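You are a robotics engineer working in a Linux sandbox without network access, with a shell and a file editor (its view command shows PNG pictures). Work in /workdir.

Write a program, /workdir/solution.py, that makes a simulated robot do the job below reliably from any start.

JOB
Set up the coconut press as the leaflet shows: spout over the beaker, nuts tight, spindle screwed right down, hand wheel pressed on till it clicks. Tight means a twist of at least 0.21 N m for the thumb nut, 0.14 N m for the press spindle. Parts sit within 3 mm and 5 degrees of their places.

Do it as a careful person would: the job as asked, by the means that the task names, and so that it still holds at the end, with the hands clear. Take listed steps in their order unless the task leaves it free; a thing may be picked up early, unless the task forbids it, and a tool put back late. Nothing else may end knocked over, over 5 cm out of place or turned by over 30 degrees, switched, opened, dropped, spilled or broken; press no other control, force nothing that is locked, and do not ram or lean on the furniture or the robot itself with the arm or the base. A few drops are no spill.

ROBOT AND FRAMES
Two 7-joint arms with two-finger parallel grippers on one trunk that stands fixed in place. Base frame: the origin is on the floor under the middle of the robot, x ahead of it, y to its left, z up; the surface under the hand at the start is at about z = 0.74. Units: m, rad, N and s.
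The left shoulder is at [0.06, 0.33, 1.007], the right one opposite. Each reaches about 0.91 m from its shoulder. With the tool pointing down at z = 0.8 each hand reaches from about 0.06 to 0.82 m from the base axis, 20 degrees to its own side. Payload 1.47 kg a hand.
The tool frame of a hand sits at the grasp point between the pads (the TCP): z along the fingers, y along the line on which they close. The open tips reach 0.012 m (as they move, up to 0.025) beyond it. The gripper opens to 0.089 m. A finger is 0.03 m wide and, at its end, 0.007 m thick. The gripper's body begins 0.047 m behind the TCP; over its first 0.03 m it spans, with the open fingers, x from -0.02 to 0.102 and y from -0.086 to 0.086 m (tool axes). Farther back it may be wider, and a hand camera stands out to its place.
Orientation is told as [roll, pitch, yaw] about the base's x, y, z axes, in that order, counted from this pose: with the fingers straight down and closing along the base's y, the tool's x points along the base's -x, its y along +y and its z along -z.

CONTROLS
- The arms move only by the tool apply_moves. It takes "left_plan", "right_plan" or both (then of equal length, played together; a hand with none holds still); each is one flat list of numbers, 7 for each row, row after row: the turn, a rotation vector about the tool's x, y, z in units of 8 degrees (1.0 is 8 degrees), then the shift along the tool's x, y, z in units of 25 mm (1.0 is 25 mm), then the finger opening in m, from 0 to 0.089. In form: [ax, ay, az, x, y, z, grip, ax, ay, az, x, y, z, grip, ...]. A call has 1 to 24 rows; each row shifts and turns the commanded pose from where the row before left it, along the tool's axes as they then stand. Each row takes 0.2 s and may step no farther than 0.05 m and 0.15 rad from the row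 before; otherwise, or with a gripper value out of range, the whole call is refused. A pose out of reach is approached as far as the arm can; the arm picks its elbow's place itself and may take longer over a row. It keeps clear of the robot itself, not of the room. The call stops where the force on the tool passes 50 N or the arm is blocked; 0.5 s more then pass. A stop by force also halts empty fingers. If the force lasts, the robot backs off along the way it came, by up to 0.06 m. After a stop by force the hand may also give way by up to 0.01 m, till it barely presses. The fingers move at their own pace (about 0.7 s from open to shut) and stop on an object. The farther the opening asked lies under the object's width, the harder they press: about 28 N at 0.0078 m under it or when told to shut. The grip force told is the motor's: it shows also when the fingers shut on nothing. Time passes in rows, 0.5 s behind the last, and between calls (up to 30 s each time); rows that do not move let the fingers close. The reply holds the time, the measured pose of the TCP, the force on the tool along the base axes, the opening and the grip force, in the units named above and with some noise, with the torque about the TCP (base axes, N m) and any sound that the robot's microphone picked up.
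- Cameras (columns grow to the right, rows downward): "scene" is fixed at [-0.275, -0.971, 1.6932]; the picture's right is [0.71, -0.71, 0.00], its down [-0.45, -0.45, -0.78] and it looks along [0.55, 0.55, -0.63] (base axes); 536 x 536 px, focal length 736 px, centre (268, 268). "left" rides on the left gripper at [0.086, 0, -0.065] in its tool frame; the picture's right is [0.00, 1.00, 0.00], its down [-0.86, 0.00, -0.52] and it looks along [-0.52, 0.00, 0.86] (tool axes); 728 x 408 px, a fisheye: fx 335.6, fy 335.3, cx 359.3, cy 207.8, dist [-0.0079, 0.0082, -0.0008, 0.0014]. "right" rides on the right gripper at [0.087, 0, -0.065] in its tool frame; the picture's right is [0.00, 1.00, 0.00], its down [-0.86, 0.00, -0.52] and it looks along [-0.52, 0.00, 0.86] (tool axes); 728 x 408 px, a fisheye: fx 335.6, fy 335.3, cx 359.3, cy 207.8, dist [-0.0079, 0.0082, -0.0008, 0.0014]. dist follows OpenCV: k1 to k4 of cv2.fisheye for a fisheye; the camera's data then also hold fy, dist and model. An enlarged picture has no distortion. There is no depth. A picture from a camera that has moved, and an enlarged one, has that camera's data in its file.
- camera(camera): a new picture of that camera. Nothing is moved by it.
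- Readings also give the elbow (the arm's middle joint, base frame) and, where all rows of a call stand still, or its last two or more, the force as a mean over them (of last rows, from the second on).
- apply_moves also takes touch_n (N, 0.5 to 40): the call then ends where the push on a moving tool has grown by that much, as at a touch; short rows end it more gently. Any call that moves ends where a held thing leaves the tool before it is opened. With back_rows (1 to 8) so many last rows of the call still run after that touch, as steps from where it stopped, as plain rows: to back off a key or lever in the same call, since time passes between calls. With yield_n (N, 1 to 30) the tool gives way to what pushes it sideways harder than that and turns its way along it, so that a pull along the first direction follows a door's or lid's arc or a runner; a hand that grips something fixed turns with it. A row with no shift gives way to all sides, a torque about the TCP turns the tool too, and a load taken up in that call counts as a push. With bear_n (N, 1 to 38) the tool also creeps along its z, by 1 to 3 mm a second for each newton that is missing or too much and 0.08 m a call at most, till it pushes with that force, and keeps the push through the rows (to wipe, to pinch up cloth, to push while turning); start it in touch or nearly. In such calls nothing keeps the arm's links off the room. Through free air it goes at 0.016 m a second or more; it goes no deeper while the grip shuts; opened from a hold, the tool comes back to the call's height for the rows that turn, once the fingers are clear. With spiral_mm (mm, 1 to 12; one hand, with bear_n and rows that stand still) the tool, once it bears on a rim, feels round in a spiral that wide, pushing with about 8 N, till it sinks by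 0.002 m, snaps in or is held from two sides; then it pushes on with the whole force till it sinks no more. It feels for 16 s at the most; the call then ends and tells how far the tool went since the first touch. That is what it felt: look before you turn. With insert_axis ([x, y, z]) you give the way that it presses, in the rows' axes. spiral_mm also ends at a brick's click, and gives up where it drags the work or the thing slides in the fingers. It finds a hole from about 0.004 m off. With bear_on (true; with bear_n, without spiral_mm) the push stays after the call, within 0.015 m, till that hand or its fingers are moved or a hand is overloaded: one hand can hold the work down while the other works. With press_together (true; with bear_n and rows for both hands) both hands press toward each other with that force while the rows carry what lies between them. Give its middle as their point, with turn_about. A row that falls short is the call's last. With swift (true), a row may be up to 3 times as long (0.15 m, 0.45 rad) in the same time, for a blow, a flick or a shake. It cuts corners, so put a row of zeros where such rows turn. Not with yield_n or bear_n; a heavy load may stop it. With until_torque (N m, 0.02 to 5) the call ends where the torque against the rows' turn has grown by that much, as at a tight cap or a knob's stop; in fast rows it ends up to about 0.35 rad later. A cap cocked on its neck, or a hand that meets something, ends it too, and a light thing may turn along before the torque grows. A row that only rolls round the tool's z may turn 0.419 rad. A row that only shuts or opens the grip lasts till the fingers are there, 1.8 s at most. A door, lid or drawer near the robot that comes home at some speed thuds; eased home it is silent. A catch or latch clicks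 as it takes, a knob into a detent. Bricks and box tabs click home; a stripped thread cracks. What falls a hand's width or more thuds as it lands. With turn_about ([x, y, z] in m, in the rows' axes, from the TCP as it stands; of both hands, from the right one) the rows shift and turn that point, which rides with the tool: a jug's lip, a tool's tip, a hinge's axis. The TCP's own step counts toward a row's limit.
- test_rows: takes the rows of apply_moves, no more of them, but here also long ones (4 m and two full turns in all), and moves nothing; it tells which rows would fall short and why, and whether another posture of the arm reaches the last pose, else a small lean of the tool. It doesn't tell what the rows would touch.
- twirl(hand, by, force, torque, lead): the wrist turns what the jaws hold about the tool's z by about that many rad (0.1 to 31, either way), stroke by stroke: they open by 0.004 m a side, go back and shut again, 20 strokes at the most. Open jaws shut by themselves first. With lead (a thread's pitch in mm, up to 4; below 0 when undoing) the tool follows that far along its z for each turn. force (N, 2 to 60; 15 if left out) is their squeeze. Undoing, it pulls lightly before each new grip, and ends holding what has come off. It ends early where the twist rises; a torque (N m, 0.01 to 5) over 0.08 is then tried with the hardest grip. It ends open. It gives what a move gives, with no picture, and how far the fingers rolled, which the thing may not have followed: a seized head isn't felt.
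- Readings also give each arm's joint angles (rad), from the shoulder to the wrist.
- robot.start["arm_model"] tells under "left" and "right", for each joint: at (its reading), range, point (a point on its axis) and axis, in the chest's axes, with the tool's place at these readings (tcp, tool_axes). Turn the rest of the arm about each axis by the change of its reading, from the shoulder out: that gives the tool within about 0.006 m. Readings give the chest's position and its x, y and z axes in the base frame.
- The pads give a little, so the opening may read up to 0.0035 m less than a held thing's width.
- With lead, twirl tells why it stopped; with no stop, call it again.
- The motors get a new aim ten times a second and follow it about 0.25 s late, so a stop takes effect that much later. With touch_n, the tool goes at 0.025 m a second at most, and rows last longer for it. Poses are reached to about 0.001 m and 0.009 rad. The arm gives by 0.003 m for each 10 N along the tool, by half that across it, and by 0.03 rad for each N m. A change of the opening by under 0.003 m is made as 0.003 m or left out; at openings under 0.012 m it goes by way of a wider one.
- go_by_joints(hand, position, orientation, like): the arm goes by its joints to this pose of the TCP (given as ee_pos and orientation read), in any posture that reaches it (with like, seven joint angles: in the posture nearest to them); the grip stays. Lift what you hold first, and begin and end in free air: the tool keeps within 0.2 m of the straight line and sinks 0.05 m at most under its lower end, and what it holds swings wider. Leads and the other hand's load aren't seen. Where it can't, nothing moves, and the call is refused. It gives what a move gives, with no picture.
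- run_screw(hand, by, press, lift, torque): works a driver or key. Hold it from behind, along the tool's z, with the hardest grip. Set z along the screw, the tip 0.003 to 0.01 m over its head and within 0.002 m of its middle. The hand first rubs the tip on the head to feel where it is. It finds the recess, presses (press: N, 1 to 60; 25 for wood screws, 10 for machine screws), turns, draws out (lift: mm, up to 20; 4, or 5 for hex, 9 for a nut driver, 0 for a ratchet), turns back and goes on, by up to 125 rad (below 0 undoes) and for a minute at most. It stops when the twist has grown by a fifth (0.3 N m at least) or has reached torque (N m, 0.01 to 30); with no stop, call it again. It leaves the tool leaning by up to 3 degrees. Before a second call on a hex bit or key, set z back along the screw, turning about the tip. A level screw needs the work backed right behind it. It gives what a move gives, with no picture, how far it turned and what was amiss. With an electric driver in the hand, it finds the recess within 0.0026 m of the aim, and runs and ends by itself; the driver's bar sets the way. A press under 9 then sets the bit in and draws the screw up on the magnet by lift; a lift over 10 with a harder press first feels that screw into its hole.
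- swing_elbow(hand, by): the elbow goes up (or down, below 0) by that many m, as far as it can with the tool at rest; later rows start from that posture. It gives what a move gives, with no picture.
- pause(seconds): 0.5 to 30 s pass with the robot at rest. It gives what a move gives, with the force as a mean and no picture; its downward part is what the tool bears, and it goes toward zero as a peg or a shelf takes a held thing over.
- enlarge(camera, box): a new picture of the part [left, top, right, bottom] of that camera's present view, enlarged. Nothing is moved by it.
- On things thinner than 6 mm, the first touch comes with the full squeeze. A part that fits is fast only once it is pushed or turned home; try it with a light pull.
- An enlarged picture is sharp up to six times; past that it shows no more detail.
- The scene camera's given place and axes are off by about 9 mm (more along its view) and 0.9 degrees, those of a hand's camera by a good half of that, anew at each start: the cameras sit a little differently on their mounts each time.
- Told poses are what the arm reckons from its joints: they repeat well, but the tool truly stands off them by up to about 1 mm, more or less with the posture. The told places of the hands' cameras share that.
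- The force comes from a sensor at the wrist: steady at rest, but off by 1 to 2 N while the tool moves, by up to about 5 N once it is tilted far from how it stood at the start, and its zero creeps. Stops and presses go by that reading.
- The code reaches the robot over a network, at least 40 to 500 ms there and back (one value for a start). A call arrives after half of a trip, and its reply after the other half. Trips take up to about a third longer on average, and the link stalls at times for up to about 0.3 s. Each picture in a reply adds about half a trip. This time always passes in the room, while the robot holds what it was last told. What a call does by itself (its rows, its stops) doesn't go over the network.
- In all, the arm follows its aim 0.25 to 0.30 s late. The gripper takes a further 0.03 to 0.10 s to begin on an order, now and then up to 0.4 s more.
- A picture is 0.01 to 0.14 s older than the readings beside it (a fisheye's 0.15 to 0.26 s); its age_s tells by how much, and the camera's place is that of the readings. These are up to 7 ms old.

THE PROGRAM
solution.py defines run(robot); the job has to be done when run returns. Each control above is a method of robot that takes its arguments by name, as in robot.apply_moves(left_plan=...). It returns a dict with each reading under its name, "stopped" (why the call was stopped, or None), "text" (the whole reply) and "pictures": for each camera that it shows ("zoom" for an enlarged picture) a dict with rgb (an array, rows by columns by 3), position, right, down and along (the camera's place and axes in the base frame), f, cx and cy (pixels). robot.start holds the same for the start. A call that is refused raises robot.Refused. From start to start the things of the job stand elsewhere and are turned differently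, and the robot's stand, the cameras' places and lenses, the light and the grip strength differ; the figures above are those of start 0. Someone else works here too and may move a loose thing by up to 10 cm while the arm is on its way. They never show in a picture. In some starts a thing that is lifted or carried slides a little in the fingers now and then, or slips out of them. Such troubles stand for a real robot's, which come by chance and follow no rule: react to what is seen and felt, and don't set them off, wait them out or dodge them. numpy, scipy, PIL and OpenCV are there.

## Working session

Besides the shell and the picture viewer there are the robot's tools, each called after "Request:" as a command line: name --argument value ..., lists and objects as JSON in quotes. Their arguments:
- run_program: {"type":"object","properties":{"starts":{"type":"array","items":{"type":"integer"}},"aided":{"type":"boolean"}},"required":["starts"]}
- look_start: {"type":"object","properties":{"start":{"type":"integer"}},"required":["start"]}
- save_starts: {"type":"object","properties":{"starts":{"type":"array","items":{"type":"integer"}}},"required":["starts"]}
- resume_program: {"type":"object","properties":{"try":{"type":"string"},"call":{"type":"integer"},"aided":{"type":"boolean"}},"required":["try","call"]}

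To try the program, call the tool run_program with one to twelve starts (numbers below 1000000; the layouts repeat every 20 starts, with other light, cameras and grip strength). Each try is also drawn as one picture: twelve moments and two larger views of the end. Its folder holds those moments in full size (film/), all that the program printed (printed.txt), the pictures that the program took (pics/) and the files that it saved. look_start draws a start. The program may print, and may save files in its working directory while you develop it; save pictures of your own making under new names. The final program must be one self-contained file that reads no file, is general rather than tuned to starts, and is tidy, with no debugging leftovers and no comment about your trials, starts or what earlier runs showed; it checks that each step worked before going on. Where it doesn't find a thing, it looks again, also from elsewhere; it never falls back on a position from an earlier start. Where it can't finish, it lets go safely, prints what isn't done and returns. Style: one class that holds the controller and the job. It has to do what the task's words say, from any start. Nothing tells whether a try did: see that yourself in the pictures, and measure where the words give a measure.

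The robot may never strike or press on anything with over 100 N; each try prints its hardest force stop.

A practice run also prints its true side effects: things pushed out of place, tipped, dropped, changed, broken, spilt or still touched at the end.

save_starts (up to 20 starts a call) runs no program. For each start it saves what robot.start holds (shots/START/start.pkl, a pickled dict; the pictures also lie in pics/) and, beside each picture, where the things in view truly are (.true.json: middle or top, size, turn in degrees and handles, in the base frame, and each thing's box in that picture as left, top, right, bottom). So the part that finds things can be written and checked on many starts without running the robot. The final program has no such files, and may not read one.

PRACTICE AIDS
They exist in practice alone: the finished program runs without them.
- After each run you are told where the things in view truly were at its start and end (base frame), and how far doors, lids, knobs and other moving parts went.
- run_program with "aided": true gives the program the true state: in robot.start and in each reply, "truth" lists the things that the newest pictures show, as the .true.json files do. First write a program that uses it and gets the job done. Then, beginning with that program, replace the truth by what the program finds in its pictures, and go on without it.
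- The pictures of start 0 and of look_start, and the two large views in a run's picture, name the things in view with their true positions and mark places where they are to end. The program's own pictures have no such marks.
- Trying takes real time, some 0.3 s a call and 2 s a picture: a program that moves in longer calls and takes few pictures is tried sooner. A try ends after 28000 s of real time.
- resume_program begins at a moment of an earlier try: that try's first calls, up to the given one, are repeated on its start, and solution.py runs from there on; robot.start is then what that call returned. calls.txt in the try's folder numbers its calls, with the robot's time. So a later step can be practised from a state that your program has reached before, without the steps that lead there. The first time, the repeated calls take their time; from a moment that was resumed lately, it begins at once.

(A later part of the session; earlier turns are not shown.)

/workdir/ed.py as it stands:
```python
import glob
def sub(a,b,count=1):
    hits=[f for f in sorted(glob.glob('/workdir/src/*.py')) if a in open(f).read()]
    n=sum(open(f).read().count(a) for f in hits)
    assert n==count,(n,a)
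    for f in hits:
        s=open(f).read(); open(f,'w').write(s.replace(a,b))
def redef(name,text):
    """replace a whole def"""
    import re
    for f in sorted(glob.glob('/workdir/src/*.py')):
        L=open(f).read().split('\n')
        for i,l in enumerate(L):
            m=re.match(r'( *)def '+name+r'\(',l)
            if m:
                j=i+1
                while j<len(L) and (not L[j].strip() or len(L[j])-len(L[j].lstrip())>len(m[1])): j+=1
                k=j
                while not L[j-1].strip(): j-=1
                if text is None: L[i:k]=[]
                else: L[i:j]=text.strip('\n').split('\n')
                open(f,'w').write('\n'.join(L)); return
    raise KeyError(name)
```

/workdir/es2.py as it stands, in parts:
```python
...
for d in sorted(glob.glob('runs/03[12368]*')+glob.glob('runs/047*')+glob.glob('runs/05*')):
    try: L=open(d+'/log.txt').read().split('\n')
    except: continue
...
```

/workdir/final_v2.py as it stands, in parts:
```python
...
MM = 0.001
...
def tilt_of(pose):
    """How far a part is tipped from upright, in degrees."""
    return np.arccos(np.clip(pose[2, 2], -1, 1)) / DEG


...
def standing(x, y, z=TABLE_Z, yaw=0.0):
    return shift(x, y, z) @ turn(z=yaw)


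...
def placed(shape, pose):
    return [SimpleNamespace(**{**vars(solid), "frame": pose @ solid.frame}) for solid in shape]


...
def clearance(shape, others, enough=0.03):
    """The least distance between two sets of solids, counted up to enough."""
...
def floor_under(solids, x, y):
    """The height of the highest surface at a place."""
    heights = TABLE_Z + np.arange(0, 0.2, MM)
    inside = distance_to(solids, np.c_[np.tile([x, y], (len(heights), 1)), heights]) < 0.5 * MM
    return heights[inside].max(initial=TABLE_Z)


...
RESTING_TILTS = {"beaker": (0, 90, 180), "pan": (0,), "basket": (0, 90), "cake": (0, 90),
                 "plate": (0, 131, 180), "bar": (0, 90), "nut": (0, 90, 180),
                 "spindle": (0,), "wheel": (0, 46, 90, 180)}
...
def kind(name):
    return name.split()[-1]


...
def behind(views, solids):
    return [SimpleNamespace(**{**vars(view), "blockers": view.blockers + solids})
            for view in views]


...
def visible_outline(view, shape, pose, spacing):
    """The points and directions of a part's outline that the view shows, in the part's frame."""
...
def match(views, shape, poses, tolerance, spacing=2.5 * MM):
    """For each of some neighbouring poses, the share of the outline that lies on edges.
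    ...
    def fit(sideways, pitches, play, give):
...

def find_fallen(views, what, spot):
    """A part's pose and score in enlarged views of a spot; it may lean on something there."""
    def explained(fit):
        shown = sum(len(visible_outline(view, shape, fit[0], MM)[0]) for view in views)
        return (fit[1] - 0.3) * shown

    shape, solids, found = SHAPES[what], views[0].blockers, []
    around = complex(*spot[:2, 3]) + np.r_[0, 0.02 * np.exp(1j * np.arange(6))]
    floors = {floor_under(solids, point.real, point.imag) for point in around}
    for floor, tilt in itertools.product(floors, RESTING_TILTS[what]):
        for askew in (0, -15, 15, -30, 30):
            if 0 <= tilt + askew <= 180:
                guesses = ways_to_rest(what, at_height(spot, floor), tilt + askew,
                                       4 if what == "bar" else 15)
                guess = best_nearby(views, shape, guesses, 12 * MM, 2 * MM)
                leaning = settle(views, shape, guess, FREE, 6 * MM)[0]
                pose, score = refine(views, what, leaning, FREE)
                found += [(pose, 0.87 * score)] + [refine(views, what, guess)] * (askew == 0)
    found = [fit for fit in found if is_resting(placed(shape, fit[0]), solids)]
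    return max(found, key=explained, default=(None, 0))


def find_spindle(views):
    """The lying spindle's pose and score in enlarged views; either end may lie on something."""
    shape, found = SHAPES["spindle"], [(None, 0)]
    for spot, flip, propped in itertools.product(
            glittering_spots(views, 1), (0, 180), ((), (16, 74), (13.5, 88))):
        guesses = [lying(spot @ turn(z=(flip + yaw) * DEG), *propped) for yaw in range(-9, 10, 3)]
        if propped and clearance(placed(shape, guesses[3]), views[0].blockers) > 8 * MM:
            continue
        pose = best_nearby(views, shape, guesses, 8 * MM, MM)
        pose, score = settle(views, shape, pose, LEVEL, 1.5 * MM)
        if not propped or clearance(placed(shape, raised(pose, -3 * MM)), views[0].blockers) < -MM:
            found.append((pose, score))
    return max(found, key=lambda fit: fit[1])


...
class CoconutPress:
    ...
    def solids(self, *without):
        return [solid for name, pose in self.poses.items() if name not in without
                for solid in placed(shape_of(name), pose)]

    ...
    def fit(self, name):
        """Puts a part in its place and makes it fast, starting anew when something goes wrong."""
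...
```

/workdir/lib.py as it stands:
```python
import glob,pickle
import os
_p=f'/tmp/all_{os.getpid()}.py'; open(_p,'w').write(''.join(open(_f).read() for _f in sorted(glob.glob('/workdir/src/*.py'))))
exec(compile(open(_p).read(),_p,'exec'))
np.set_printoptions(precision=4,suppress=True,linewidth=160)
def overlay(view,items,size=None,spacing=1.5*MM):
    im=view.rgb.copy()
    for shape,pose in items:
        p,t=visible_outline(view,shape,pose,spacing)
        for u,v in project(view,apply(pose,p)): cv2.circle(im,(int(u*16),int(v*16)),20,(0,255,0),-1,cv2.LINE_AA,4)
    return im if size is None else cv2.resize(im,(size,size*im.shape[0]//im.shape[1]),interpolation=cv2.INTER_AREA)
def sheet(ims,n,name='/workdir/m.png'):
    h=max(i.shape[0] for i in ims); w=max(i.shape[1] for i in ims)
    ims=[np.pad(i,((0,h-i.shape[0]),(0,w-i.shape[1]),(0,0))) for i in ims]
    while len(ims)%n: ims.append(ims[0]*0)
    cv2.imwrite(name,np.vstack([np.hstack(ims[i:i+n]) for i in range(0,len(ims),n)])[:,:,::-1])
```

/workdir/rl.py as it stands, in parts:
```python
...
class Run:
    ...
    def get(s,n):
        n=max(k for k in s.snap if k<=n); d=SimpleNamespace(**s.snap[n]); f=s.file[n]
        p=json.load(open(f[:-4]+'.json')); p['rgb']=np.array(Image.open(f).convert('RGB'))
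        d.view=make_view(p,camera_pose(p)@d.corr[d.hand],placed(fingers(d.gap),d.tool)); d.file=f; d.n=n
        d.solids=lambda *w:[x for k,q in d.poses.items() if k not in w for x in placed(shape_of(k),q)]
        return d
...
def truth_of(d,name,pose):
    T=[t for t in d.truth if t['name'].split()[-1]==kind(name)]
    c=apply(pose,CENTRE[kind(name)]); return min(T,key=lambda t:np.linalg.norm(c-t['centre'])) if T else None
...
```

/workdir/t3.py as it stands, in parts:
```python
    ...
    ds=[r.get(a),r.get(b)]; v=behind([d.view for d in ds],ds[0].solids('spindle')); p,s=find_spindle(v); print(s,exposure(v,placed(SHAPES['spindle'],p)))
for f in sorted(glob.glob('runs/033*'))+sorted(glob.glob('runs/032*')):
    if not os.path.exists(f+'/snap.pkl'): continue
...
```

View /workdir/m.png

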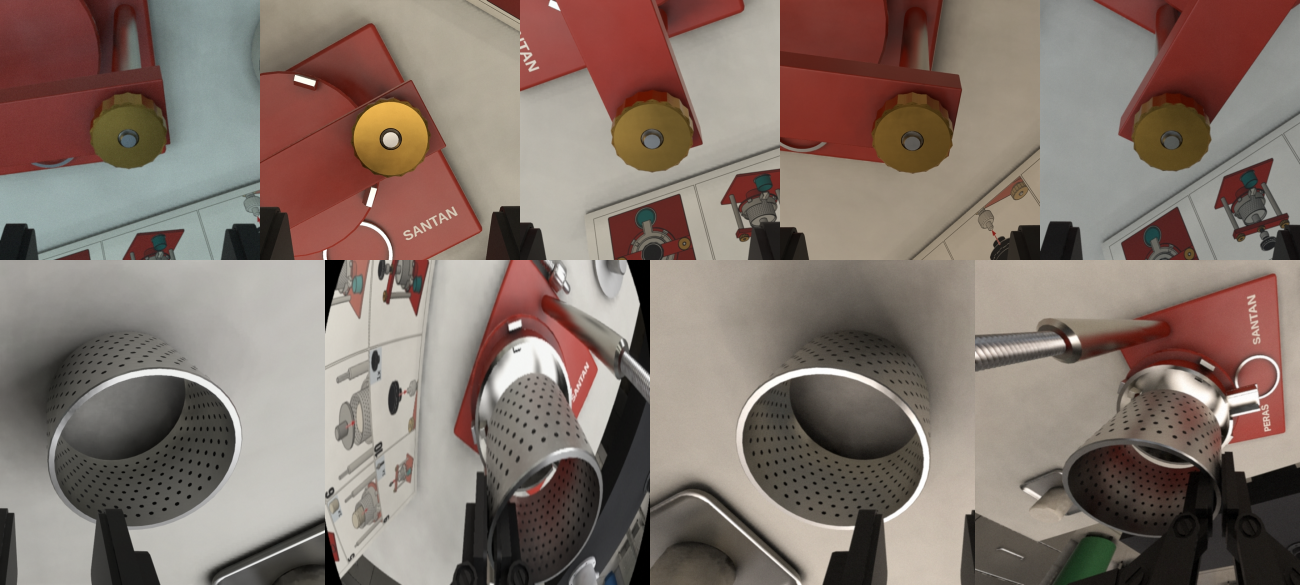

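```bash
cd /workdir && python3 - <<'E'
from ed import *
sub('''        shown = sum(len(visible_outline(view, shape, fit[0], MM)[0]) for view in views)
        return (fit[1] - 0.3) * shown
''','''        pose, score = fit
        upheld = (min(abs(tilt_of(pose) - tilt) for tilt in RESTING_TILTS[what]) < 4
                  or clearance(placed(shape, pose), solids) < 4 * MM)
        shown = sum(len(visible_outline(view, shape, pose, MM)[0]) for view in views)
        return (score * (1 if upheld else 0.8) - 0.3) * shown
''')
E
cat > ti.py <<'E'
from rl import *
import re,sys,lib
src=open('final_v2.py').read(); a=src.index('def find_fallen'); exec(src[a:src.index('def find_spindle')].replace('find_fallen','old_fallen'),vars(lib))
jobs=[]
for d in sorted(glob.glob('runs/0[345]*')):
    if not os.path.exists(d+'/log.txt') or d<'runs/033': continue
    name=None
    for l in open(d+'/log.txt'):
        m=re.search(r'> find_again (.*)',l)
        if m: name=m.group(1)
        m=re.match(r'#(\d+) < inspect ([\d.]+) at \[([^\]]*)\]',l)
        if m and float(m[2])>.36 and name!='spindle': jobs.append((d[5:],int(m[1]),name,np.array(m[3].split(),float)*MM))
same=0
for run,n,name,xy in jobs[int(sys.argv[1])::2]:
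    try: r=Run(run)
    except Exception: continue
    ks=[k for k in sorted(r.snap) if k<=n][-2:]; X=[r.get(k) for k in ks]; S=X[1].solids(name); V=behind([x.view for x in X],S)
    spot=standing(*xy,floor_under(S,*xy)); (p,s),(q,t)=(f(V,kind(name),spot) for f in (lib.old_fallen,find_fallen))
    if p is None: print(run,n,name,'none'); continue
    T=truth_of(X[1],name,p) if X[1].truth else None; T=T and T['tilt']
    if abs(tilt_of(p)-tilt_of(q))>.5 or (T is not None and min(abs(T-tilt_of(q)),abs(180-T-tilt_of(q)) if name in('basket','cake') else 99)>5): print(run,n,name,f'old {tilt_of(p):.0f} {s:.2f} new {tilt_of(q):.0f} {t:.2f} true',T,flush=True)
    else: same+=1
print('same and right',same)
E
timeout 570 python3 ti.py 0 > /tmp/ti0 2>&1 & timeout 570 python3 ti.py 1 > /tmp/ti1 2>&1; wait; cat /tmp/ti0 /tmp/ti1
```

```text
054_start264 97 first nut old 96 0.43 new 90 0.40 true 90
055_start214 245 first nut old 12 0.63 new 12 0.63 true 0
same and right 43
same and right 45
```

```bash
cd /workdir && cat src/*.py > solution.py && python3 -m py_compile solution.py && wc solution.py && awk 'length>100' solution.py | wc -l && grep -n -i -E "truth|pickle|open\(|imwrite|savez|\.save\(" solution.py; cp solution.py final_v3.py; grep -n "^class \|^def " solution.py; python3 -m pyflakes solution.py 2>/dev/null | head
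```

```text
 1920 10786 91256 solution.py
0
24:def shift(x=0.0, y=0.0, z=0.0):
30:def turn(x=0.0, y=0.0, z=0.0):
36:def nudge(step):
41:def inverse(pose):
45:def apply(pose, points):
49:def rotation_vector(pose):
53:def heading(pose):
57:def lean(pose):
62:def tilt_of(pose):
67:def wrap(angle):
71:def apart(a, b):
76:def standing(x, y, z=TABLE_Z, yaw=0.0):
80:def pointing_down(x, y, z, yaw):
85:def raised(pose, by):
89:def at_height(pose, z):
95:def tube(radius, low, high, bore=0.0, bevel=0.0, x=0.0, y=0.0, drawn=True):
101:def box(xs, ys, zs, yaw=0.0, drawn=True):
107:def rod(start, end, radius):
115:def placed(shape, pose):
119:def distance_to(shape, points):
137:def lowest(shape):
141:def in_the_way(shape, points, eye):
152:def hidden_by(shape, points, eye):
177:def outline(shape, eye, spacing):
217:def edge_points(shape, spacing=6 * MM):
221:def clearance(shape, others, enough=0.03):
234:def floor_under(solids, x, y):
241:def ruggedness(peaks, corners, width):
252:def overlaps(shape, solids):
259:def is_resting(shape, solids):
305:def tip_reach(gap):
310:def fingers(gap):
324:def grasps(height, width, opening, squeeze, release=None, pitches=(0, 12, -12, 20, -20, 30, -30),
335:def part(parent, seat, free, ways, spins=24, thread=None):
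342:def thread(pitch, travel, torque, ways):
346:def on_wall(radius, yaws):
351:def from_any_side(middle, *fingering, off_centre=9):
358:def beside_head(tilt, yaw):
403:def kind(name):
407:def shape_of(name):
413:def camera_pose(picture):
420:def find_edges(rgb):
436:def make_view(picture, pose, blockers=()):
447:def behind(views, solids):
452:def project(view, points):
464:def on_plane(view, pixels, z):
475:def in_picture(view, pixels, margin=3):
480:def frame_around(view, solids):
490:def sample(image, pixels):
496:def visible_outline(view, shape, pose, spacing):
507:def project_outline(view, poses, points, tangents):
516:def pixel_size(view, pose):
523:def edge_support(view, poses, points, tangents, tolerance):
537:def match(views, shape, poses, tolerance, spacing=2.5 * MM):
553:def edge_offsets(view, pixels, normals, reach):
572:def align(views, shape, poses_for, spread, reaches, start=0.0):
609:def best_nearby(views, shape, guesses, span, step):
619:def best_turn(views, shape, pose):
627:def settle(views, shape, pose, spread, reach=3 * MM):
642:def settle_in_hand(view, shape, tool, hold, squash):
669:def calibrate(views, base):
714:def least_score(name):
720:def chance_score(name):
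725:def exposure(views, shape):
731:def colour_mask(view, colour):
737:def silhouette(view, solids):
746:def showing(views, pose):
752:def table_map(views, images, height):
765:def peaks_of(scores, count):
770:def patches_like(table, shape, yaws, count):
784:def red_slabs(views, slab, count):
790:def lying(place, height=11.5, tilt=LYING):
795:def glittering_spots(views, count):
811:def ring_centres(views, shape, height, count):
834:def find_base(views):
846:def find_leaflet(views):
861:def paint_share(view, what, pose):
869:def refine(views, what, guess, spread=LEVEL):
877:def find_standing(views, what):
890:def ways_to_rest(what, place, tilt, step):
898:def likely_spots(views, what, last, radius):
919:def find_fallen(views, what, spot):
944:def find_spindle(views):
969:def tool_pose(state, hand):
975:def describe_arm(start, hand):
987:def forward(arm, joints):
999:def bearing(arm, point):
1003:def split_pose(arm, pose):
1011:def join_pose(arm, x, y, z, tilt_x, tilt_y, roll):
1016:def rest_pose(arm):
1020:def solve_arm(arm, pose):
1036:def joint_room(arm, joints):
1042:def within_reach(arm, pose, spare=0.0):
1050:def backed_off(arm, pose):
1054:def lifted(pose):
1059:def column(arm, pose, top=TRAVEL_Z):
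1065:def lookout(arm, place, yaw, aside=0.02):
1071:def straight_path(arm, start, end, step):
1085:def path_through(arm, corners, step):
1090:def strain(arm, tool, gap, solids, load=()):
1125:class Trouble(Exception):
1129:class DeadEnd(Exception):
1133:class CoconutPress:
1919:def run(robot):
```

Request:
run_program --starts '[268,269,270,271,272,273,274,275,276,277,278,279]'

```text
start 268: the program ran to its end; ended at 1216 s after 625 calls; force stops 0; side effects: none; picture: runs/056_start268/film.png
truly, at the start (base frame, m): coconut press base middle [0.481, -0.046, 0.838], turned -88.0 degrees; milk beaker middle [0.348, 0.128, 0.76], turned 135.0 degrees; spout pan middle [0.558, 0.181, 0.753], turned -89.0 degrees; press basket middle [0.546, 0.384, 0.771], turned -147.0 degrees; grated coconut cake middle [0.355, 0.322, 0.768], turned -97.0 degrees; pressing plate middle [0.324, -0.251, 0.759], turned -117.0 degrees; cross bar middle [0.564, -0.285, 0.75], turned -97.0 degrees; thumb nut middle [0.341, -0.43, 0.748], turned 44.0 degrees; thumb nut middle [0.292, -0.509, 0.748], turned -68.0 degrees; press spindle middle [0.419, -0.32, 0.752], turned -113.0 degrees; hand wheel middle [0.452, -0.461, 0.756], turned 175.0 degrees; spindle holder middle [0.475, -0.26, 0.755], turned -90.0 degrees; coconut dish middle [0.355, 0.322, 0.745], turned -97.0 degrees
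truly, at the end (base frame, m): coconut press base middle [0.481, -0.046, 0.838], turned -88.0 degrees; milk beaker middle [0.419, -0.048, 0.775], turned 77.0 degrees; spout pan middle [0.498, -0.046, 0.819], turned -88.0 degrees; press basket middle [0.513, -0.045, 0.841], turned -175.0 degrees; grated coconut cake middle [0.512, -0.045, 0.834], turned -143.0 degrees; pressing plate middle [0.513, -0.045, 0.877], turned -86.0 degrees; cross bar middle [0.511, -0.045, 0.912], turned -88.0 degrees; thumb nut middle [0.51, 0.037, 0.926], turned 20.0 degrees; thumb nut middle [0.515, -0.127, 0.926], turned -20.0 degrees; press spindle middle [0.511, -0.045, 0.933], turned 140.0 degrees; hand wheel middle [0.511, -0.045, 0.973], turned -137.0 degrees; coconut dish middle [0.355, 0.322, 0.745], turned -97.0 degrees; spindle holder middle [0.475, -0.26, 0.755], turned -90.0 degrees
Trouble with the basket: the basket is not where it was.
The press is set up.

start 269: the program ran to its end; ended at 1162 s after 603 calls; force stops 0; side effects: none; picture: runs/056_start269/film.png
truly, at the start (base frame, m): coconut press base middle [0.406, 0.087, 0.838], turned 87.0 degrees; milk beaker middle [0.366, 0.258, 0.76], turned -14.0 degrees; spout pan middle [0.584, 0.323, 0.753], turned -98.0 degrees; press basket middle [0.757, 0.391, 0.771], turned 138.0 degrees; grated coconut cake middle [0.435, 0.491, 0.768], turned -63.0 degrees; pressing plate middle [0.597, 0.084, 0.759], turned 141.0 degrees; cross bar middle [0.582, -0.282, 0.75], turned -81.0 degrees; thumb nut middle [0.465, -0.176, 0.748], turned -109.0 degrees; thumb nut middle [0.369, -0.253, 0.748], turned 151.0 degrees; press spindle middle [0.386, -0.095, 0.752], turned 107.0 degrees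; hand wheel middle [0.474, -0.312, 0.756], turned -149.0 degrees; spindle holder middle [0.525, -0.11, 0.755], turned -90.0 degrees
truly, at the end (base frame, m): coconut press base middle [0.406, 0.087, 0.838], turned 87.0 degrees; milk beaker middle [0.468, 0.084, 0.775], turned -61.0 degrees; spout pan middle [0.389, 0.087, 0.819], turned 87.0 degrees; press basket middle [0.375, 0.088, 0.841], turned 60.0 degrees; pressing plate middle [0.375, 0.089, 0.877], turned 122.0 degrees; cross bar middle [0.375, 0.089, 0.912], turned 87.0 degrees; thumb nut middle [0.379, 0.171, 0.926], turned -81.0 degrees; thumb nut middle [0.37, 0.007, 0.926], turned 168.0 degrees; press spindle middle [0.375, 0.089, 0.933], turned -44.0 degrees; hand wheel middle [0.375, 0.089, 0.973], turned -92.0 degrees; coconut dish middle [0.435, 0.491, 0.745], turned -63.0 degrees
The press is set up.

start 270: the program ran to its end; ended at 1172 s after 603 calls; force stops 0; side effects: none; picture: runs/056_start270/film.png
truly, at the start (base frame, m): coconut press base middle [0.545, 0.026, 0.838], turned -13.0 degrees; milk beaker middle [0.555, 0.194, 0.76], turned 169.0 degrees; spout pan middle [0.595, 0.333, 0.753], turned -169.0 degrees; press basket middle [0.439, 0.537, 0.771], turned -113.0 degrees; grated coconut cake middle [0.418, 0.387, 0.768], turned -99.0 degrees; pressing plate middle [0.333, 0.09, 0.759], turned -69.0 degrees; cross bar middle [0.634, -0.359, 0.75], turned -5.0 degrees; thumb nut middle [0.371, -0.304, 0.748], turned 57.0 degrees; thumb nut middle [0.458, -0.272, 0.748], turned 125.0 degrees; press spindle middle [0.381, -0.145, 0.752], turned 125.0 degrees; hand wheel middle [0.643, -0.271, 0.756], turned 84.0 degrees; coconut dish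 middle [0.418, 0.387, 0.745], turned -99.0 degrees; spindle holder middle [0.525, -0.16, 0.755], turned -90.0 degrees; leaflet middle [0.8, 0.135, 0.873], turned -88.0 degrees
truly, at the end (base frame, m): coconut press base middle [0.545, 0.026, 0.838], turned -13.0 degrees; milk beaker middle [0.531, -0.035, 0.775], turned 7.0 degrees; spout pan middle [0.549, 0.042, 0.819], turned -13.0 degrees; press basket middle [0.552, 0.056, 0.841], turned 130.0 degrees; grated coconut cake middle [0.552, 0.056, 0.834], turned -96.0 degrees; pressing plate middle [0.552, 0.057, 0.877], turned -96.0 degrees; cross bar middle [0.551, 0.056, 0.912], turned -13.0 degrees; thumb nut middle [0.632, 0.038, 0.926], turned -59.0 degrees; thumb nut middle [0.472, 0.075, 0.926], turned 142.0 degrees; press spindle middle [0.551, 0.056, 0.933], turned -67.0 degrees; hand wheel middle [0.551, 0.056, 0.973], turned 130.0 degrees; coconut dish middle [0.418, 0.387, 0.745], turned -99.0 degrees
The press is set up.

start 271: the program ran to its end; ended at 1123 s after 558 calls; force stops 0; side effects: none; picture: runs/056_start271/film.png
truly, at the start (base frame, m): coconut press base middle [0.546, -0.001, 0.838], turned -95.0 degrees; milk beaker middle [0.393, 0.074, 0.76], turned -172.0 degrees; spout pan middle [0.616, 0.211, 0.753], turned -59.0 degrees; press basket middle [0.639, 0.361, 0.771], turned -86.0 degrees; grated coconut cake middle [0.406, 0.387, 0.768], turned -110.0 degrees; pressing plate middle [0.656, -0.248, 0.759], turned -109.0 degrees; cross bar middle [0.577, -0.146, 0.75], turned 177.0 degrees; thumb nut middle [0.386, -0.2, 0.748], turned -4.0 degrees; thumb nut middle [0.377, -0.354, 0.748], turned 174.0 degrees; press spindle middle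 [0.432, -0.301, 0.752], turned 109.0 degrees; hand wheel middle [0.53, -0.332, 0.756], turned 133.0 degrees; spindle holder middle [0.525, -0.21, 0.755], turned -90.0 degrees; coconut dish middle [0.406, 0.387, 0.745], turned -110.0 degrees
truly, at the end (base frame, m): coconut press base middle [0.546, -0.001, 0.838], turned -95.0 degrees; milk beaker middle [0.484, 0.005, 0.775], turned 138.0 degrees; spout pan middle [0.563, -0.003, 0.819], turned -95.0 degrees; press basket middle [0.577, -0.004, 0.841], turned 134.0 degrees; pressing plate middle [0.577, -0.004, 0.877], turned -85.0 degrees; cross bar middle [0.578, -0.004, 0.912], turned 85.0 degrees; thumb nut middle [0.57, -0.085, 0.926], turned 53.0 degrees; thumb nut middle [0.584, 0.078, 0.926], turned -24.0 degrees; press spindle middle [0.578, -0.004, 0.933], turned 150.0 degrees; hand wheel middle [0.578, -0.004, 0.973], turned 173.0 degrees; coconut dish middle [0.406, 0.387, 0.745], turned -110.0 degrees
The press is set up.

start 272: the program ran to its end; ended at 1152 s after 568 calls; force stops 0; side effects: none; picture: runs/056_start272/film.png
truly, at the start (base frame, m): coconut press base middle [0.457, 0.026, 0.838], turned -10.0 degrees; milk beaker middle [0.399, 0.264, 0.76], turned 97.0 degrees; spout pan middle [0.558, 0.294, 0.753], turned -117.0 degrees; press basket middle [0.561, 0.47, 0.771], turned 47.0 degrees; grated coconut cake middle [0.376, 0.42, 0.768], turned -91.0 degrees; pressing plate middle [0.352, -0.176, 0.759], turned -90.0 degrees; cross bar middle [0.608, -0.293, 0.75], turned -63.0 degrees; thumb nut middle [0.365, -0.293, 0.748], turned 86.0 degrees; thumb nut middle [0.366, -0.4, 0.748], turned -33.0 degrees; press spindle middle [0.493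, -0.171, 0.756], turned -70.0 degrees; hand wheel middle [0.499, -0.281, 0.756], turned -98.0 degrees; spindle holder middle [0.507, -0.146, 0.755], turned -84.0 degrees; coconut dish middle [0.376, 0.42, 0.745], turned -91.0 degrees; leaflet middle [0.792, 0.085, 0.873], turned -98.0 degrees
truly, at the end (base frame, m): coconut press base middle [0.457, 0.026, 0.838], turned -10.0 degrees; milk beaker middle [0.446, -0.034, 0.775], turned 12.0 degrees; spout pan middle [0.461, 0.043, 0.819], turned -11.0 degrees; press basket middle [0.464, 0.057, 0.841], turned -38.0 degrees; grated coconut cake middle [0.463, 0.059, 0.834], turned -143.0 degrees; pressing plate middle [0.464, 0.057, 0.877], turned -86.0 degrees; cross bar middle [0.463, 0.058, 0.912], turned -11.0 degrees; thumb nut middle [0.382, 0.072, 0.926], turned 122.0 degrees; thumb nut middle [0.544, 0.042, 0.926], turned -88.0 degrees; press spindle middle [0.463, 0.058, 0.933], turned -6.0 degrees; hand wheel middle [0.463, 0.058, 0.973], turned -50.0 degrees; coconut dish middle [0.376, 0.42, 0.745], turned -91.0 degrees
The press is set up.

start 273: the program ran to its end; ended at 1283 s after 672 calls; force stops 0; side effects: none; picture: runs/056_start273/film.png
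truly, at the start (base frame, m): coconut press base middle [0.439, -0.04, 0.838], turned -90.0 degrees; milk beaker middle [0.259, 0.173, 0.76], turned 61.0 degrees; spout pan middle [0.401, 0.157, 0.753], turned 108.0 degrees; press basket middle [0.596, 0.308, 0.771], turned -73.0 degrees; grated coconut cake middle [0.313, 0.329, 0.768], turned -102.0 degrees; pressing plate middle [0.272, -0.167, 0.759], turned 82.0 degrees; cross bar middle [0.558, -0.376, 0.75], turned -146.0 degrees; thumb nut middle [0.296, -0.296, 0.748], turned -80.0 degrees; thumb nut middle [0.294, -0.359, 0.748], turned -28.0 degrees; press spindle middle [0.403, -0.181, 0.752], turned 66.0 degrees; hand wheel middle [0.379, -0.471, 0.756], turned 60.0 degrees; spindle holder middle [0.439, -0.252, 0.755], turned -93.0 degrees; leaflet middle [0.751, -0.006, 0.873], turned -93.0 degrees
truly, at the end (base frame, m): coconut press base middle [0.439, -0.04, 0.838], turned -90.0 degrees; milk beaker middle [0.377, -0.04, 0.775], turned 105.0 degrees; spout pan middle [0.456, -0.04, 0.819], turned -90.0 degrees; press basket middle [0.47, -0.04, 0.841], turned -87.0 degrees; pressing plate middle [0.47, -0.04, 0.877], turned 96.0 degrees; cross bar middle [0.47, -0.04, 0.912], turned -90.0 degrees; thumb nut middle [0.47, 0.042, 0.926], turned -35.0 degrees; thumb nut middle [0.47, -0.122, 0.926], turned 2.0 degrees; press spindle middle [0.47, -0.04, 0.933], turned -26.0 degrees; hand wheel middle [0.47, -0.04, 0.973], turned 120.0 degrees; coconut dish middle [0.313, 0.329, 0.745], turned -102.0 degrees; spindle holder middle [0.439, -0.252, 0.755], turned -93.0 degrees
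Trouble with the second nut: stopped in row 19 (right hand): the held thing left the tool; the commanded pose is now the measured one.
The press is set up.

start 274: the program ran to its end; ended at 1361 s after 582 calls; force stops 0; side effects: none; picture: runs/056_start274/film.png
truly, at the start (base frame, m): coconut press base middle [0.478, 0.042, 0.838], turned 44.0 degrees; milk beaker middle [0.333, 0.256, 0.76], turned -179.0 degrees; spout pan middle [0.501, 0.278, 0.753], turned -93.0 degrees; press basket middle [0.619, 0.477, 0.771], turned 83.0 degrees; grated coconut cake middle [0.4, 0.45, 0.768], turned -66.0 degrees; pressing plate middle [0.334, -0.451, 0.759], turned -9.0 degrees; cross bar middle [0.637, -0.306, 0.75], turned 134.0 degrees; thumb nut middle [0.377, -0.213, 0.748], turned 144.0 degrees; thumb nut middle [0.36, -0.294, 0.748], turned -116.0 degrees; press spindle middle [0.493, -0.287, 0.752], turned 1.0 degrees; hand wheel middle [0.432, -0.358, 0.756], turned -155.0 degrees; spindle holder middle [0.475, -0.16, 0.755], turned -90.0 degrees; leaflet middle [0.792, 0.032, 0.873], turned -78.0 degrees; coconut dish middle [0.4, 0.45, 0.745], turned -66.0 degrees
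truly, at the end (base frame, m): coconut press base middle [0.478, 0.042, 0.838], turned 44.0 degrees; milk beaker middle [0.523, -0.003, 0.775], turned 135.0 degrees; spout pan middle [0.466, 0.055, 0.819], turned 45.0 degrees; press basket middle [0.456, 0.065, 0.841], turned 53.0 degrees; pressing plate middle [0.456, 0.066, 0.877], turned 20.0 degrees; cross bar middle [0.457, 0.066, 0.912], turned -135.0 degrees; thumb nut middle [0.398, 0.007, 0.926], turned 146.0 degrees; thumb nut middle [0.515, 0.122, 0.926], turned 112.0 degrees; press spindle middle [0.457, 0.066, 0.933], turned -104.0 degrees; hand wheel middle [0.457, 0.066, 0.973], turned -110.0 degrees; coconut dish middle [0.4, 0.451, 0.745], turned -66.0 degrees
The press is set up.

start 275: the program ran to its end; ended at 1297 s after 562 calls; force stops 0; side effects: none; picture: runs/056_start275/film.png
truly, at the start (base frame, m): coconut press base middle [0.507, 0.014, 0.838], turned -102.0 degrees; milk beaker middle [0.424, 0.199, 0.76], turned 81.0 degrees; spout pan middle [0.585, 0.255, 0.753], turned -92.0 degrees; press basket middle [0.636, 0.393, 0.771], turned -67.0 degrees; grated coconut cake middle [0.411, 0.324, 0.768], turned -80.0 degrees; pressing plate middle [0.418, -0.177, 0.759], turned 176.0 degrees; cross bar middle [0.754, -0.342, 0.75], turned 21.0 degrees; thumb nut middle [0.355, -0.278, 0.748], turned -99.0 degrees; thumb nut middle [0.354, -0.413, 0.748], turned -149.0 degrees; press spindle middle [0.527, -0.106, 0.752], turned -106.0 degrees; hand wheel middle [0.518, -0.365, 0.756], turned -24.0 degrees; coconut dish middle [0.411, 0.324, 0.745], turned -80.0 degrees; spindle holder middle [0.556, -0.187, 0.755], turned -74.0 degrees; leaflet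 middle [0.781, 0.008, 0.873], turned -91.0 degrees
truly, at the end (base frame, m): coconut press base middle [0.507, 0.014, 0.838], turned -102.0 degrees; milk beaker middle [0.447, 0.027, 0.775], turned 84.0 degrees; spout pan middle [0.524, 0.01, 0.819], turned -102.0 degrees; press basket middle [0.539, 0.007, 0.841], turned -110.0 degrees; grated coconut cake middle [0.539, 0.007, 0.834], turned -135.0 degrees; pressing plate middle [0.54, 0.007, 0.877], turned 178.0 degrees; cross bar middle [0.539, 0.007, 0.912], turned 77.0 degrees; thumb nut middle [0.556, 0.088, 0.926], turned 147.0 degrees; thumb nut middle [0.521, -0.073, 0.926], turned -116.0 degrees; press spindle middle [0.539, 0.007, 0.933], turned -136.0 degrees; hand wheel middle [0.539, 0.007, 0.973], turned 8.0 degrees; coconut dish middle [0.411, 0.324, 0.745], turned -79.0 degrees
The press is set up.

start 276: the program ran to its end; ended at 1294 s after 658 calls; force stops 0; side effects: none; picture: runs/056_start276/film.png
truly, at the start (base frame, m): coconut press base middle [0.599, 0.025, 0.838], turned -27.0 degrees; milk beaker middle [0.411, 0.14, 0.76], turned -97.0 degrees; spout pan middle [0.669, 0.246, 0.753], turned 180.0 degrees; press basket middle [0.713, 0.447, 0.771], turned 3.0 degrees; grated coconut cake middle [0.531, 0.254, 0.768], turned -84.0 degrees; pressing plate middle [0.403, -0.139, 0.759], turned -84.0 degrees; cross bar middle [0.776, -0.303, 0.75], turned -132.0 degrees; thumb nut middle [0.432, -0.319, 0.748], turned 79.0 degrees; thumb nut middle [0.519, -0.439, 0.748], turned 127.0 degrees; press spindle middle [0.619, -0.14, 0.752], turned 153.0 degrees; hand wheel middle [0.505, -0.299, 0.756], turned 38.0 degrees; coconut dish middle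 [0.531, 0.254, 0.745], turned -84.0 degrees; spindle holder middle [0.575, -0.21, 0.755], turned -90.0 degrees
truly, at the end (base frame, m): coconut press base middle [0.599, 0.025, 0.838], turned -27.0 degrees; milk beaker middle [0.57, -0.031, 0.775], turned -93.0 degrees; spout pan middle [0.607, 0.039, 0.819], turned -26.0 degrees; press basket middle [0.614, 0.052, 0.841], turned -84.0 degrees; grated coconut cake middle [0.614, 0.053, 0.834], turned -141.0 degrees; pressing plate middle [0.613, 0.053, 0.877], turned -21.0 degrees; cross bar middle [0.613, 0.053, 0.912], turned 153.0 degrees; thumb nut middle [0.54, 0.09, 0.926], turned -17.0 degrees; thumb nut middle [0.686, 0.016, 0.926], turned 9.0 degrees; press spindle middle [0.613, 0.053, 0.933], turned -63.0 degrees; hand wheel middle [0.613, 0.053, 0.973], turned -169.0 degrees
The press is set up.

start 277: the program ran to its end; ended at 1148 s after 573 calls; force stops 0; side effects: none; picture: runs/056_start277/film.png
truly, at the start (base frame, m): coconut press base middle [0.491, -0.024, 0.838], turned -3.0 degrees; milk beaker middle [0.263, 0.104, 0.76], turned 144.0 degrees; spout pan middle [0.502, 0.186, 0.753], turned -95.0 degrees; press basket middle [0.567, 0.38, 0.771], turned -155.0 degrees; grated coconut cake middle [0.298, 0.243, 0.768], turned -93.0 degrees; pressing plate middle [0.257, -0.027, 0.759], turned -79.0 degrees; cross bar middle [0.571, -0.257, 0.75], turned 163.0 degrees; thumb nut middle [0.259, -0.382, 0.748], turned -45.0 degrees; thumb nut middle [0.427, -0.534, 0.748], turned 93.0 degrees; press spindle middle [0.393, -0.264, 0.753], turned 66.0 degrees; hand wheel middle [0.528, -0.433, 0.756], turned 139.0 degrees; spindle holder middle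 [0.418, -0.303, 0.755], turned -101.0 degrees; coconut dish middle [0.298, 0.243, 0.745], turned -93.0 degrees; leaflet middle [0.751, 0.032, 0.873], turned -86.0 degrees
truly, at the end (base frame, m): coconut press base middle [0.491, -0.024, 0.838], turned -3.0 degrees; milk beaker middle [0.488, -0.086, 0.775], turned 171.0 degrees; spout pan middle [0.492, -0.008, 0.819], turned -3.0 degrees; press basket middle [0.493, 0.007, 0.841], turned -97.0 degrees; grated coconut cake middle [0.494, 0.007, 0.834], turned -125.0 degrees; pressing plate middle [0.493, 0.007, 0.877], turned -64.0 degrees; cross bar middle [0.493, 0.007, 0.912], turned 177.0 degrees; thumb nut middle [0.575, 0.003, 0.926], turned -158.0 degrees; thumb nut middle [0.411, 0.011, 0.926], turned 151.0 degrees; press spindle middle [0.493, 0.007, 0.933], turned -12.0 degrees; hand wheel middle [0.493, 0.007, 0.973], turned -171.0 degrees; spindle holder middle [0.418, -0.303, 0.755], turned -101.0 degrees; coconut dish middle [0.298, 0.243, 0.745], turned -93.0 degrees
The press is set up.

start 278: the program ran to its end; ended at 1066 s after 559 calls; force stops 0; side effects: none; picture: runs/056_start278/film.png
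truly, at the start (base frame, m): coconut press base middle [0.552, 0.055, 0.838], turned -62.0 degrees; milk beaker middle [0.351, 0.047, 0.76], turned 114.0 degrees; spout pan middle [0.607, 0.286, 0.753], turned -88.0 degrees; press basket middle [0.72, 0.421, 0.771], turned 11.0 degrees; grated coconut cake middle [0.427, 0.294, 0.768], turned -88.0 degrees; pressing plate middle [0.372, -0.155, 0.759], turned -110.0 degrees; cross bar middle [0.649, -0.208, 0.75], turned 110.0 degrees; thumb nut middle [0.374, -0.264, 0.748], turned 143.0 degrees; thumb nut middle [0.446, -0.308, 0.748], turned -46.0 degrees; press spindle middle [0.543, -0.105, 0.752], turned -95.0 degrees; hand wheel middle [0.543, -0.297, 0.756], turned -59.0 degrees; spindle holder middle [0.492, -0.157, 0.755], turned -58.0 degrees; coconut dish middle [0.427, 0.294, 0.745], turned -88.0 degrees
truly, at the end (base frame, m): coconut press base middle [0.552, 0.055, 0.838], turned -62.0 degrees; milk beaker middle [0.498, 0.026, 0.775], turned 97.0 degrees; spout pan middle [0.567, 0.064, 0.819], turned -62.0 degrees; press basket middle [0.58, 0.07, 0.841], turned -110.0 degrees; grated coconut cake middle [0.581, 0.071, 0.834], turned -104.0 degrees; pressing plate middle [0.58, 0.07, 0.877], turned -66.0 degrees; cross bar middle [0.58, 0.07, 0.912], turned -62.0 degrees; thumb nut middle [0.619, -0.002, 0.926], turned 25.0 degrees; thumb nut middle [0.541, 0.143, 0.926], turned -135.0 degrees; press spindle middle [0.58, 0.07, 0.933], turned -34.0 degrees; hand wheel middle [0.58, 0.07, 0.973], turned -151.0 degrees; coconut dish middle [0.427, 0.293, 0.745], turned -88.0 degrees
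The press is set up.

start 279: the program ran to its end; ended at 1236 s after 643 calls; force stops 0; side effects: none; picture: runs/056_start279/film.png
truly, at the start (base frame, m): coconut press base middle [0.573, 0.007, 0.838], turned 167.0 degrees; milk beaker middle [0.39, 0.122, 0.76], turned 125.0 degrees; spout pan middle [0.596, 0.221, 0.753], turned 4.0 degrees; press basket middle [0.724, 0.391, 0.771], turned 158.0 degrees; grated coconut cake middle [0.407, 0.272, 0.768], turned -109.0 degrees; pressing plate middle [0.387, -0.193, 0.759], turned -179.0 degrees; cross bar middle [0.68, -0.27, 0.75], turned 106.0 degrees; thumb nut middle [0.42, -0.288, 0.748], turned 65.0 degrees; thumb nut middle [0.385, -0.378, 0.748], turned -106.0 degrees; press spindle middle [0.525, -0.161, 0.752], turned -20.0 degrees; hand wheel middle [0.491, -0.385, 0.756], turned -99.0 degrees; spindle holder middle [0.525, -0.21, 0.755], turned -90.0 degrees; coconut dish middle [0.407, 0.272, 0.745], turned -109.0 degrees; leaflet middle [0.812, 0.073, 0.873], turned -90.0 degrees
truly, at the end (base frame, m): coconut press base middle [0.573, 0.007, 0.838], turned 167.0 degrees; milk beaker middle [0.587, 0.067, 0.775], turned 53.0 degrees; spout pan middle [0.569, -0.01, 0.819], turned 167.0 degrees; press basket middle [0.566, -0.024, 0.841], turned 70.0 degrees; pressing plate middle [0.567, -0.024, 0.877], turned -161.0 degrees; cross bar middle [0.566, -0.025, 0.912], turned 167.0 degrees; thumb nut middle [0.486, -0.006, 0.926], turned 86.0 degrees; thumb nut middle [0.646, -0.042, 0.926], turned 153.0 degrees; press spindle middle [0.566, -0.025, 0.933], turned -32.0 degrees; hand wheel middle [0.566, -0.025, 0.973], turned -66.0 degrees; coconut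 dish middle [0.407, 0.272, 0.745], turned -109.0 degrees
Trouble with the bar: the bar is not where it was.
The press is set up.
```

```bash
cd /workdir && cat nutends.py && python3 nutends.py runs/056_start26[89] runs/056_start27? && python3 -c "
from PIL import Image; print(Image.open('m.png').size)"; ls runs/056_start273 runs/056_start273/film
```

```text
import sys,glob,cv2,numpy as np
# the picture that follows each long stretch of strokes, and the last one
ims=[]
for run in sys.argv[1:]:
    fs=sorted([f for f in glob.glob(f'runs/{run}/pics/*.png') if '/000_' not in f],key=lambda f:int(f.split('/')[-1].split('_')[0]))
    L=[l.split() for l in open(f'runs/{run}/calls.txt') if l[0].isdigit()]
    P=[int(l[0]) for l in L if l[3] in('enlarge','camera')]
    ks=[i for i in range(1,len(P)) if P[i]-P[i-1]>25]
    row=[cv2.resize(cv2.imread(fs[k]),(150,150),interpolation=cv2.INTER_AREA) for k in (ks[0],ks[-2])]
    row=np.hstack(row); cv2.putText(row,f'{run} {len(ks)}',(3,14),0,.5,(255,255,0),1); ims.append(np.pad(row,((3,3),(6,6),(0,0))))
while len(ims)%4: ims.append(ims[0]*0)
cv2.imwrite('m.png',np.vstack([np.hstack(ims[i:i+4]) for i in range(0,len(ims),4)]))
runs/056_start273:
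calls.txt
film
film.png
pics
printed.txt
solution.py

runs/056_start273/film:
00_0s.png
01_37s.png
02_80s.png
03_134s.png
04_189s.png
05_306s.png
06_423s.png
07_653s.png
08_768s.png
09_899s.png
10_1105s.png
11_1283s.pngTraceback (most recent call last):
  File "/workdir/nutends.py", line 6, in <module>
    L=[l.split() for l in open(f'runs/{run}/calls.txt') if l[0].isdigit()]
                          ~~~~^^^^^^^^^^^^^^^^^^^^^^^^^
FileNotFoundError: [Errno 2] No such file or directory: 'runs/runs/056_start268/calls.txt'
```

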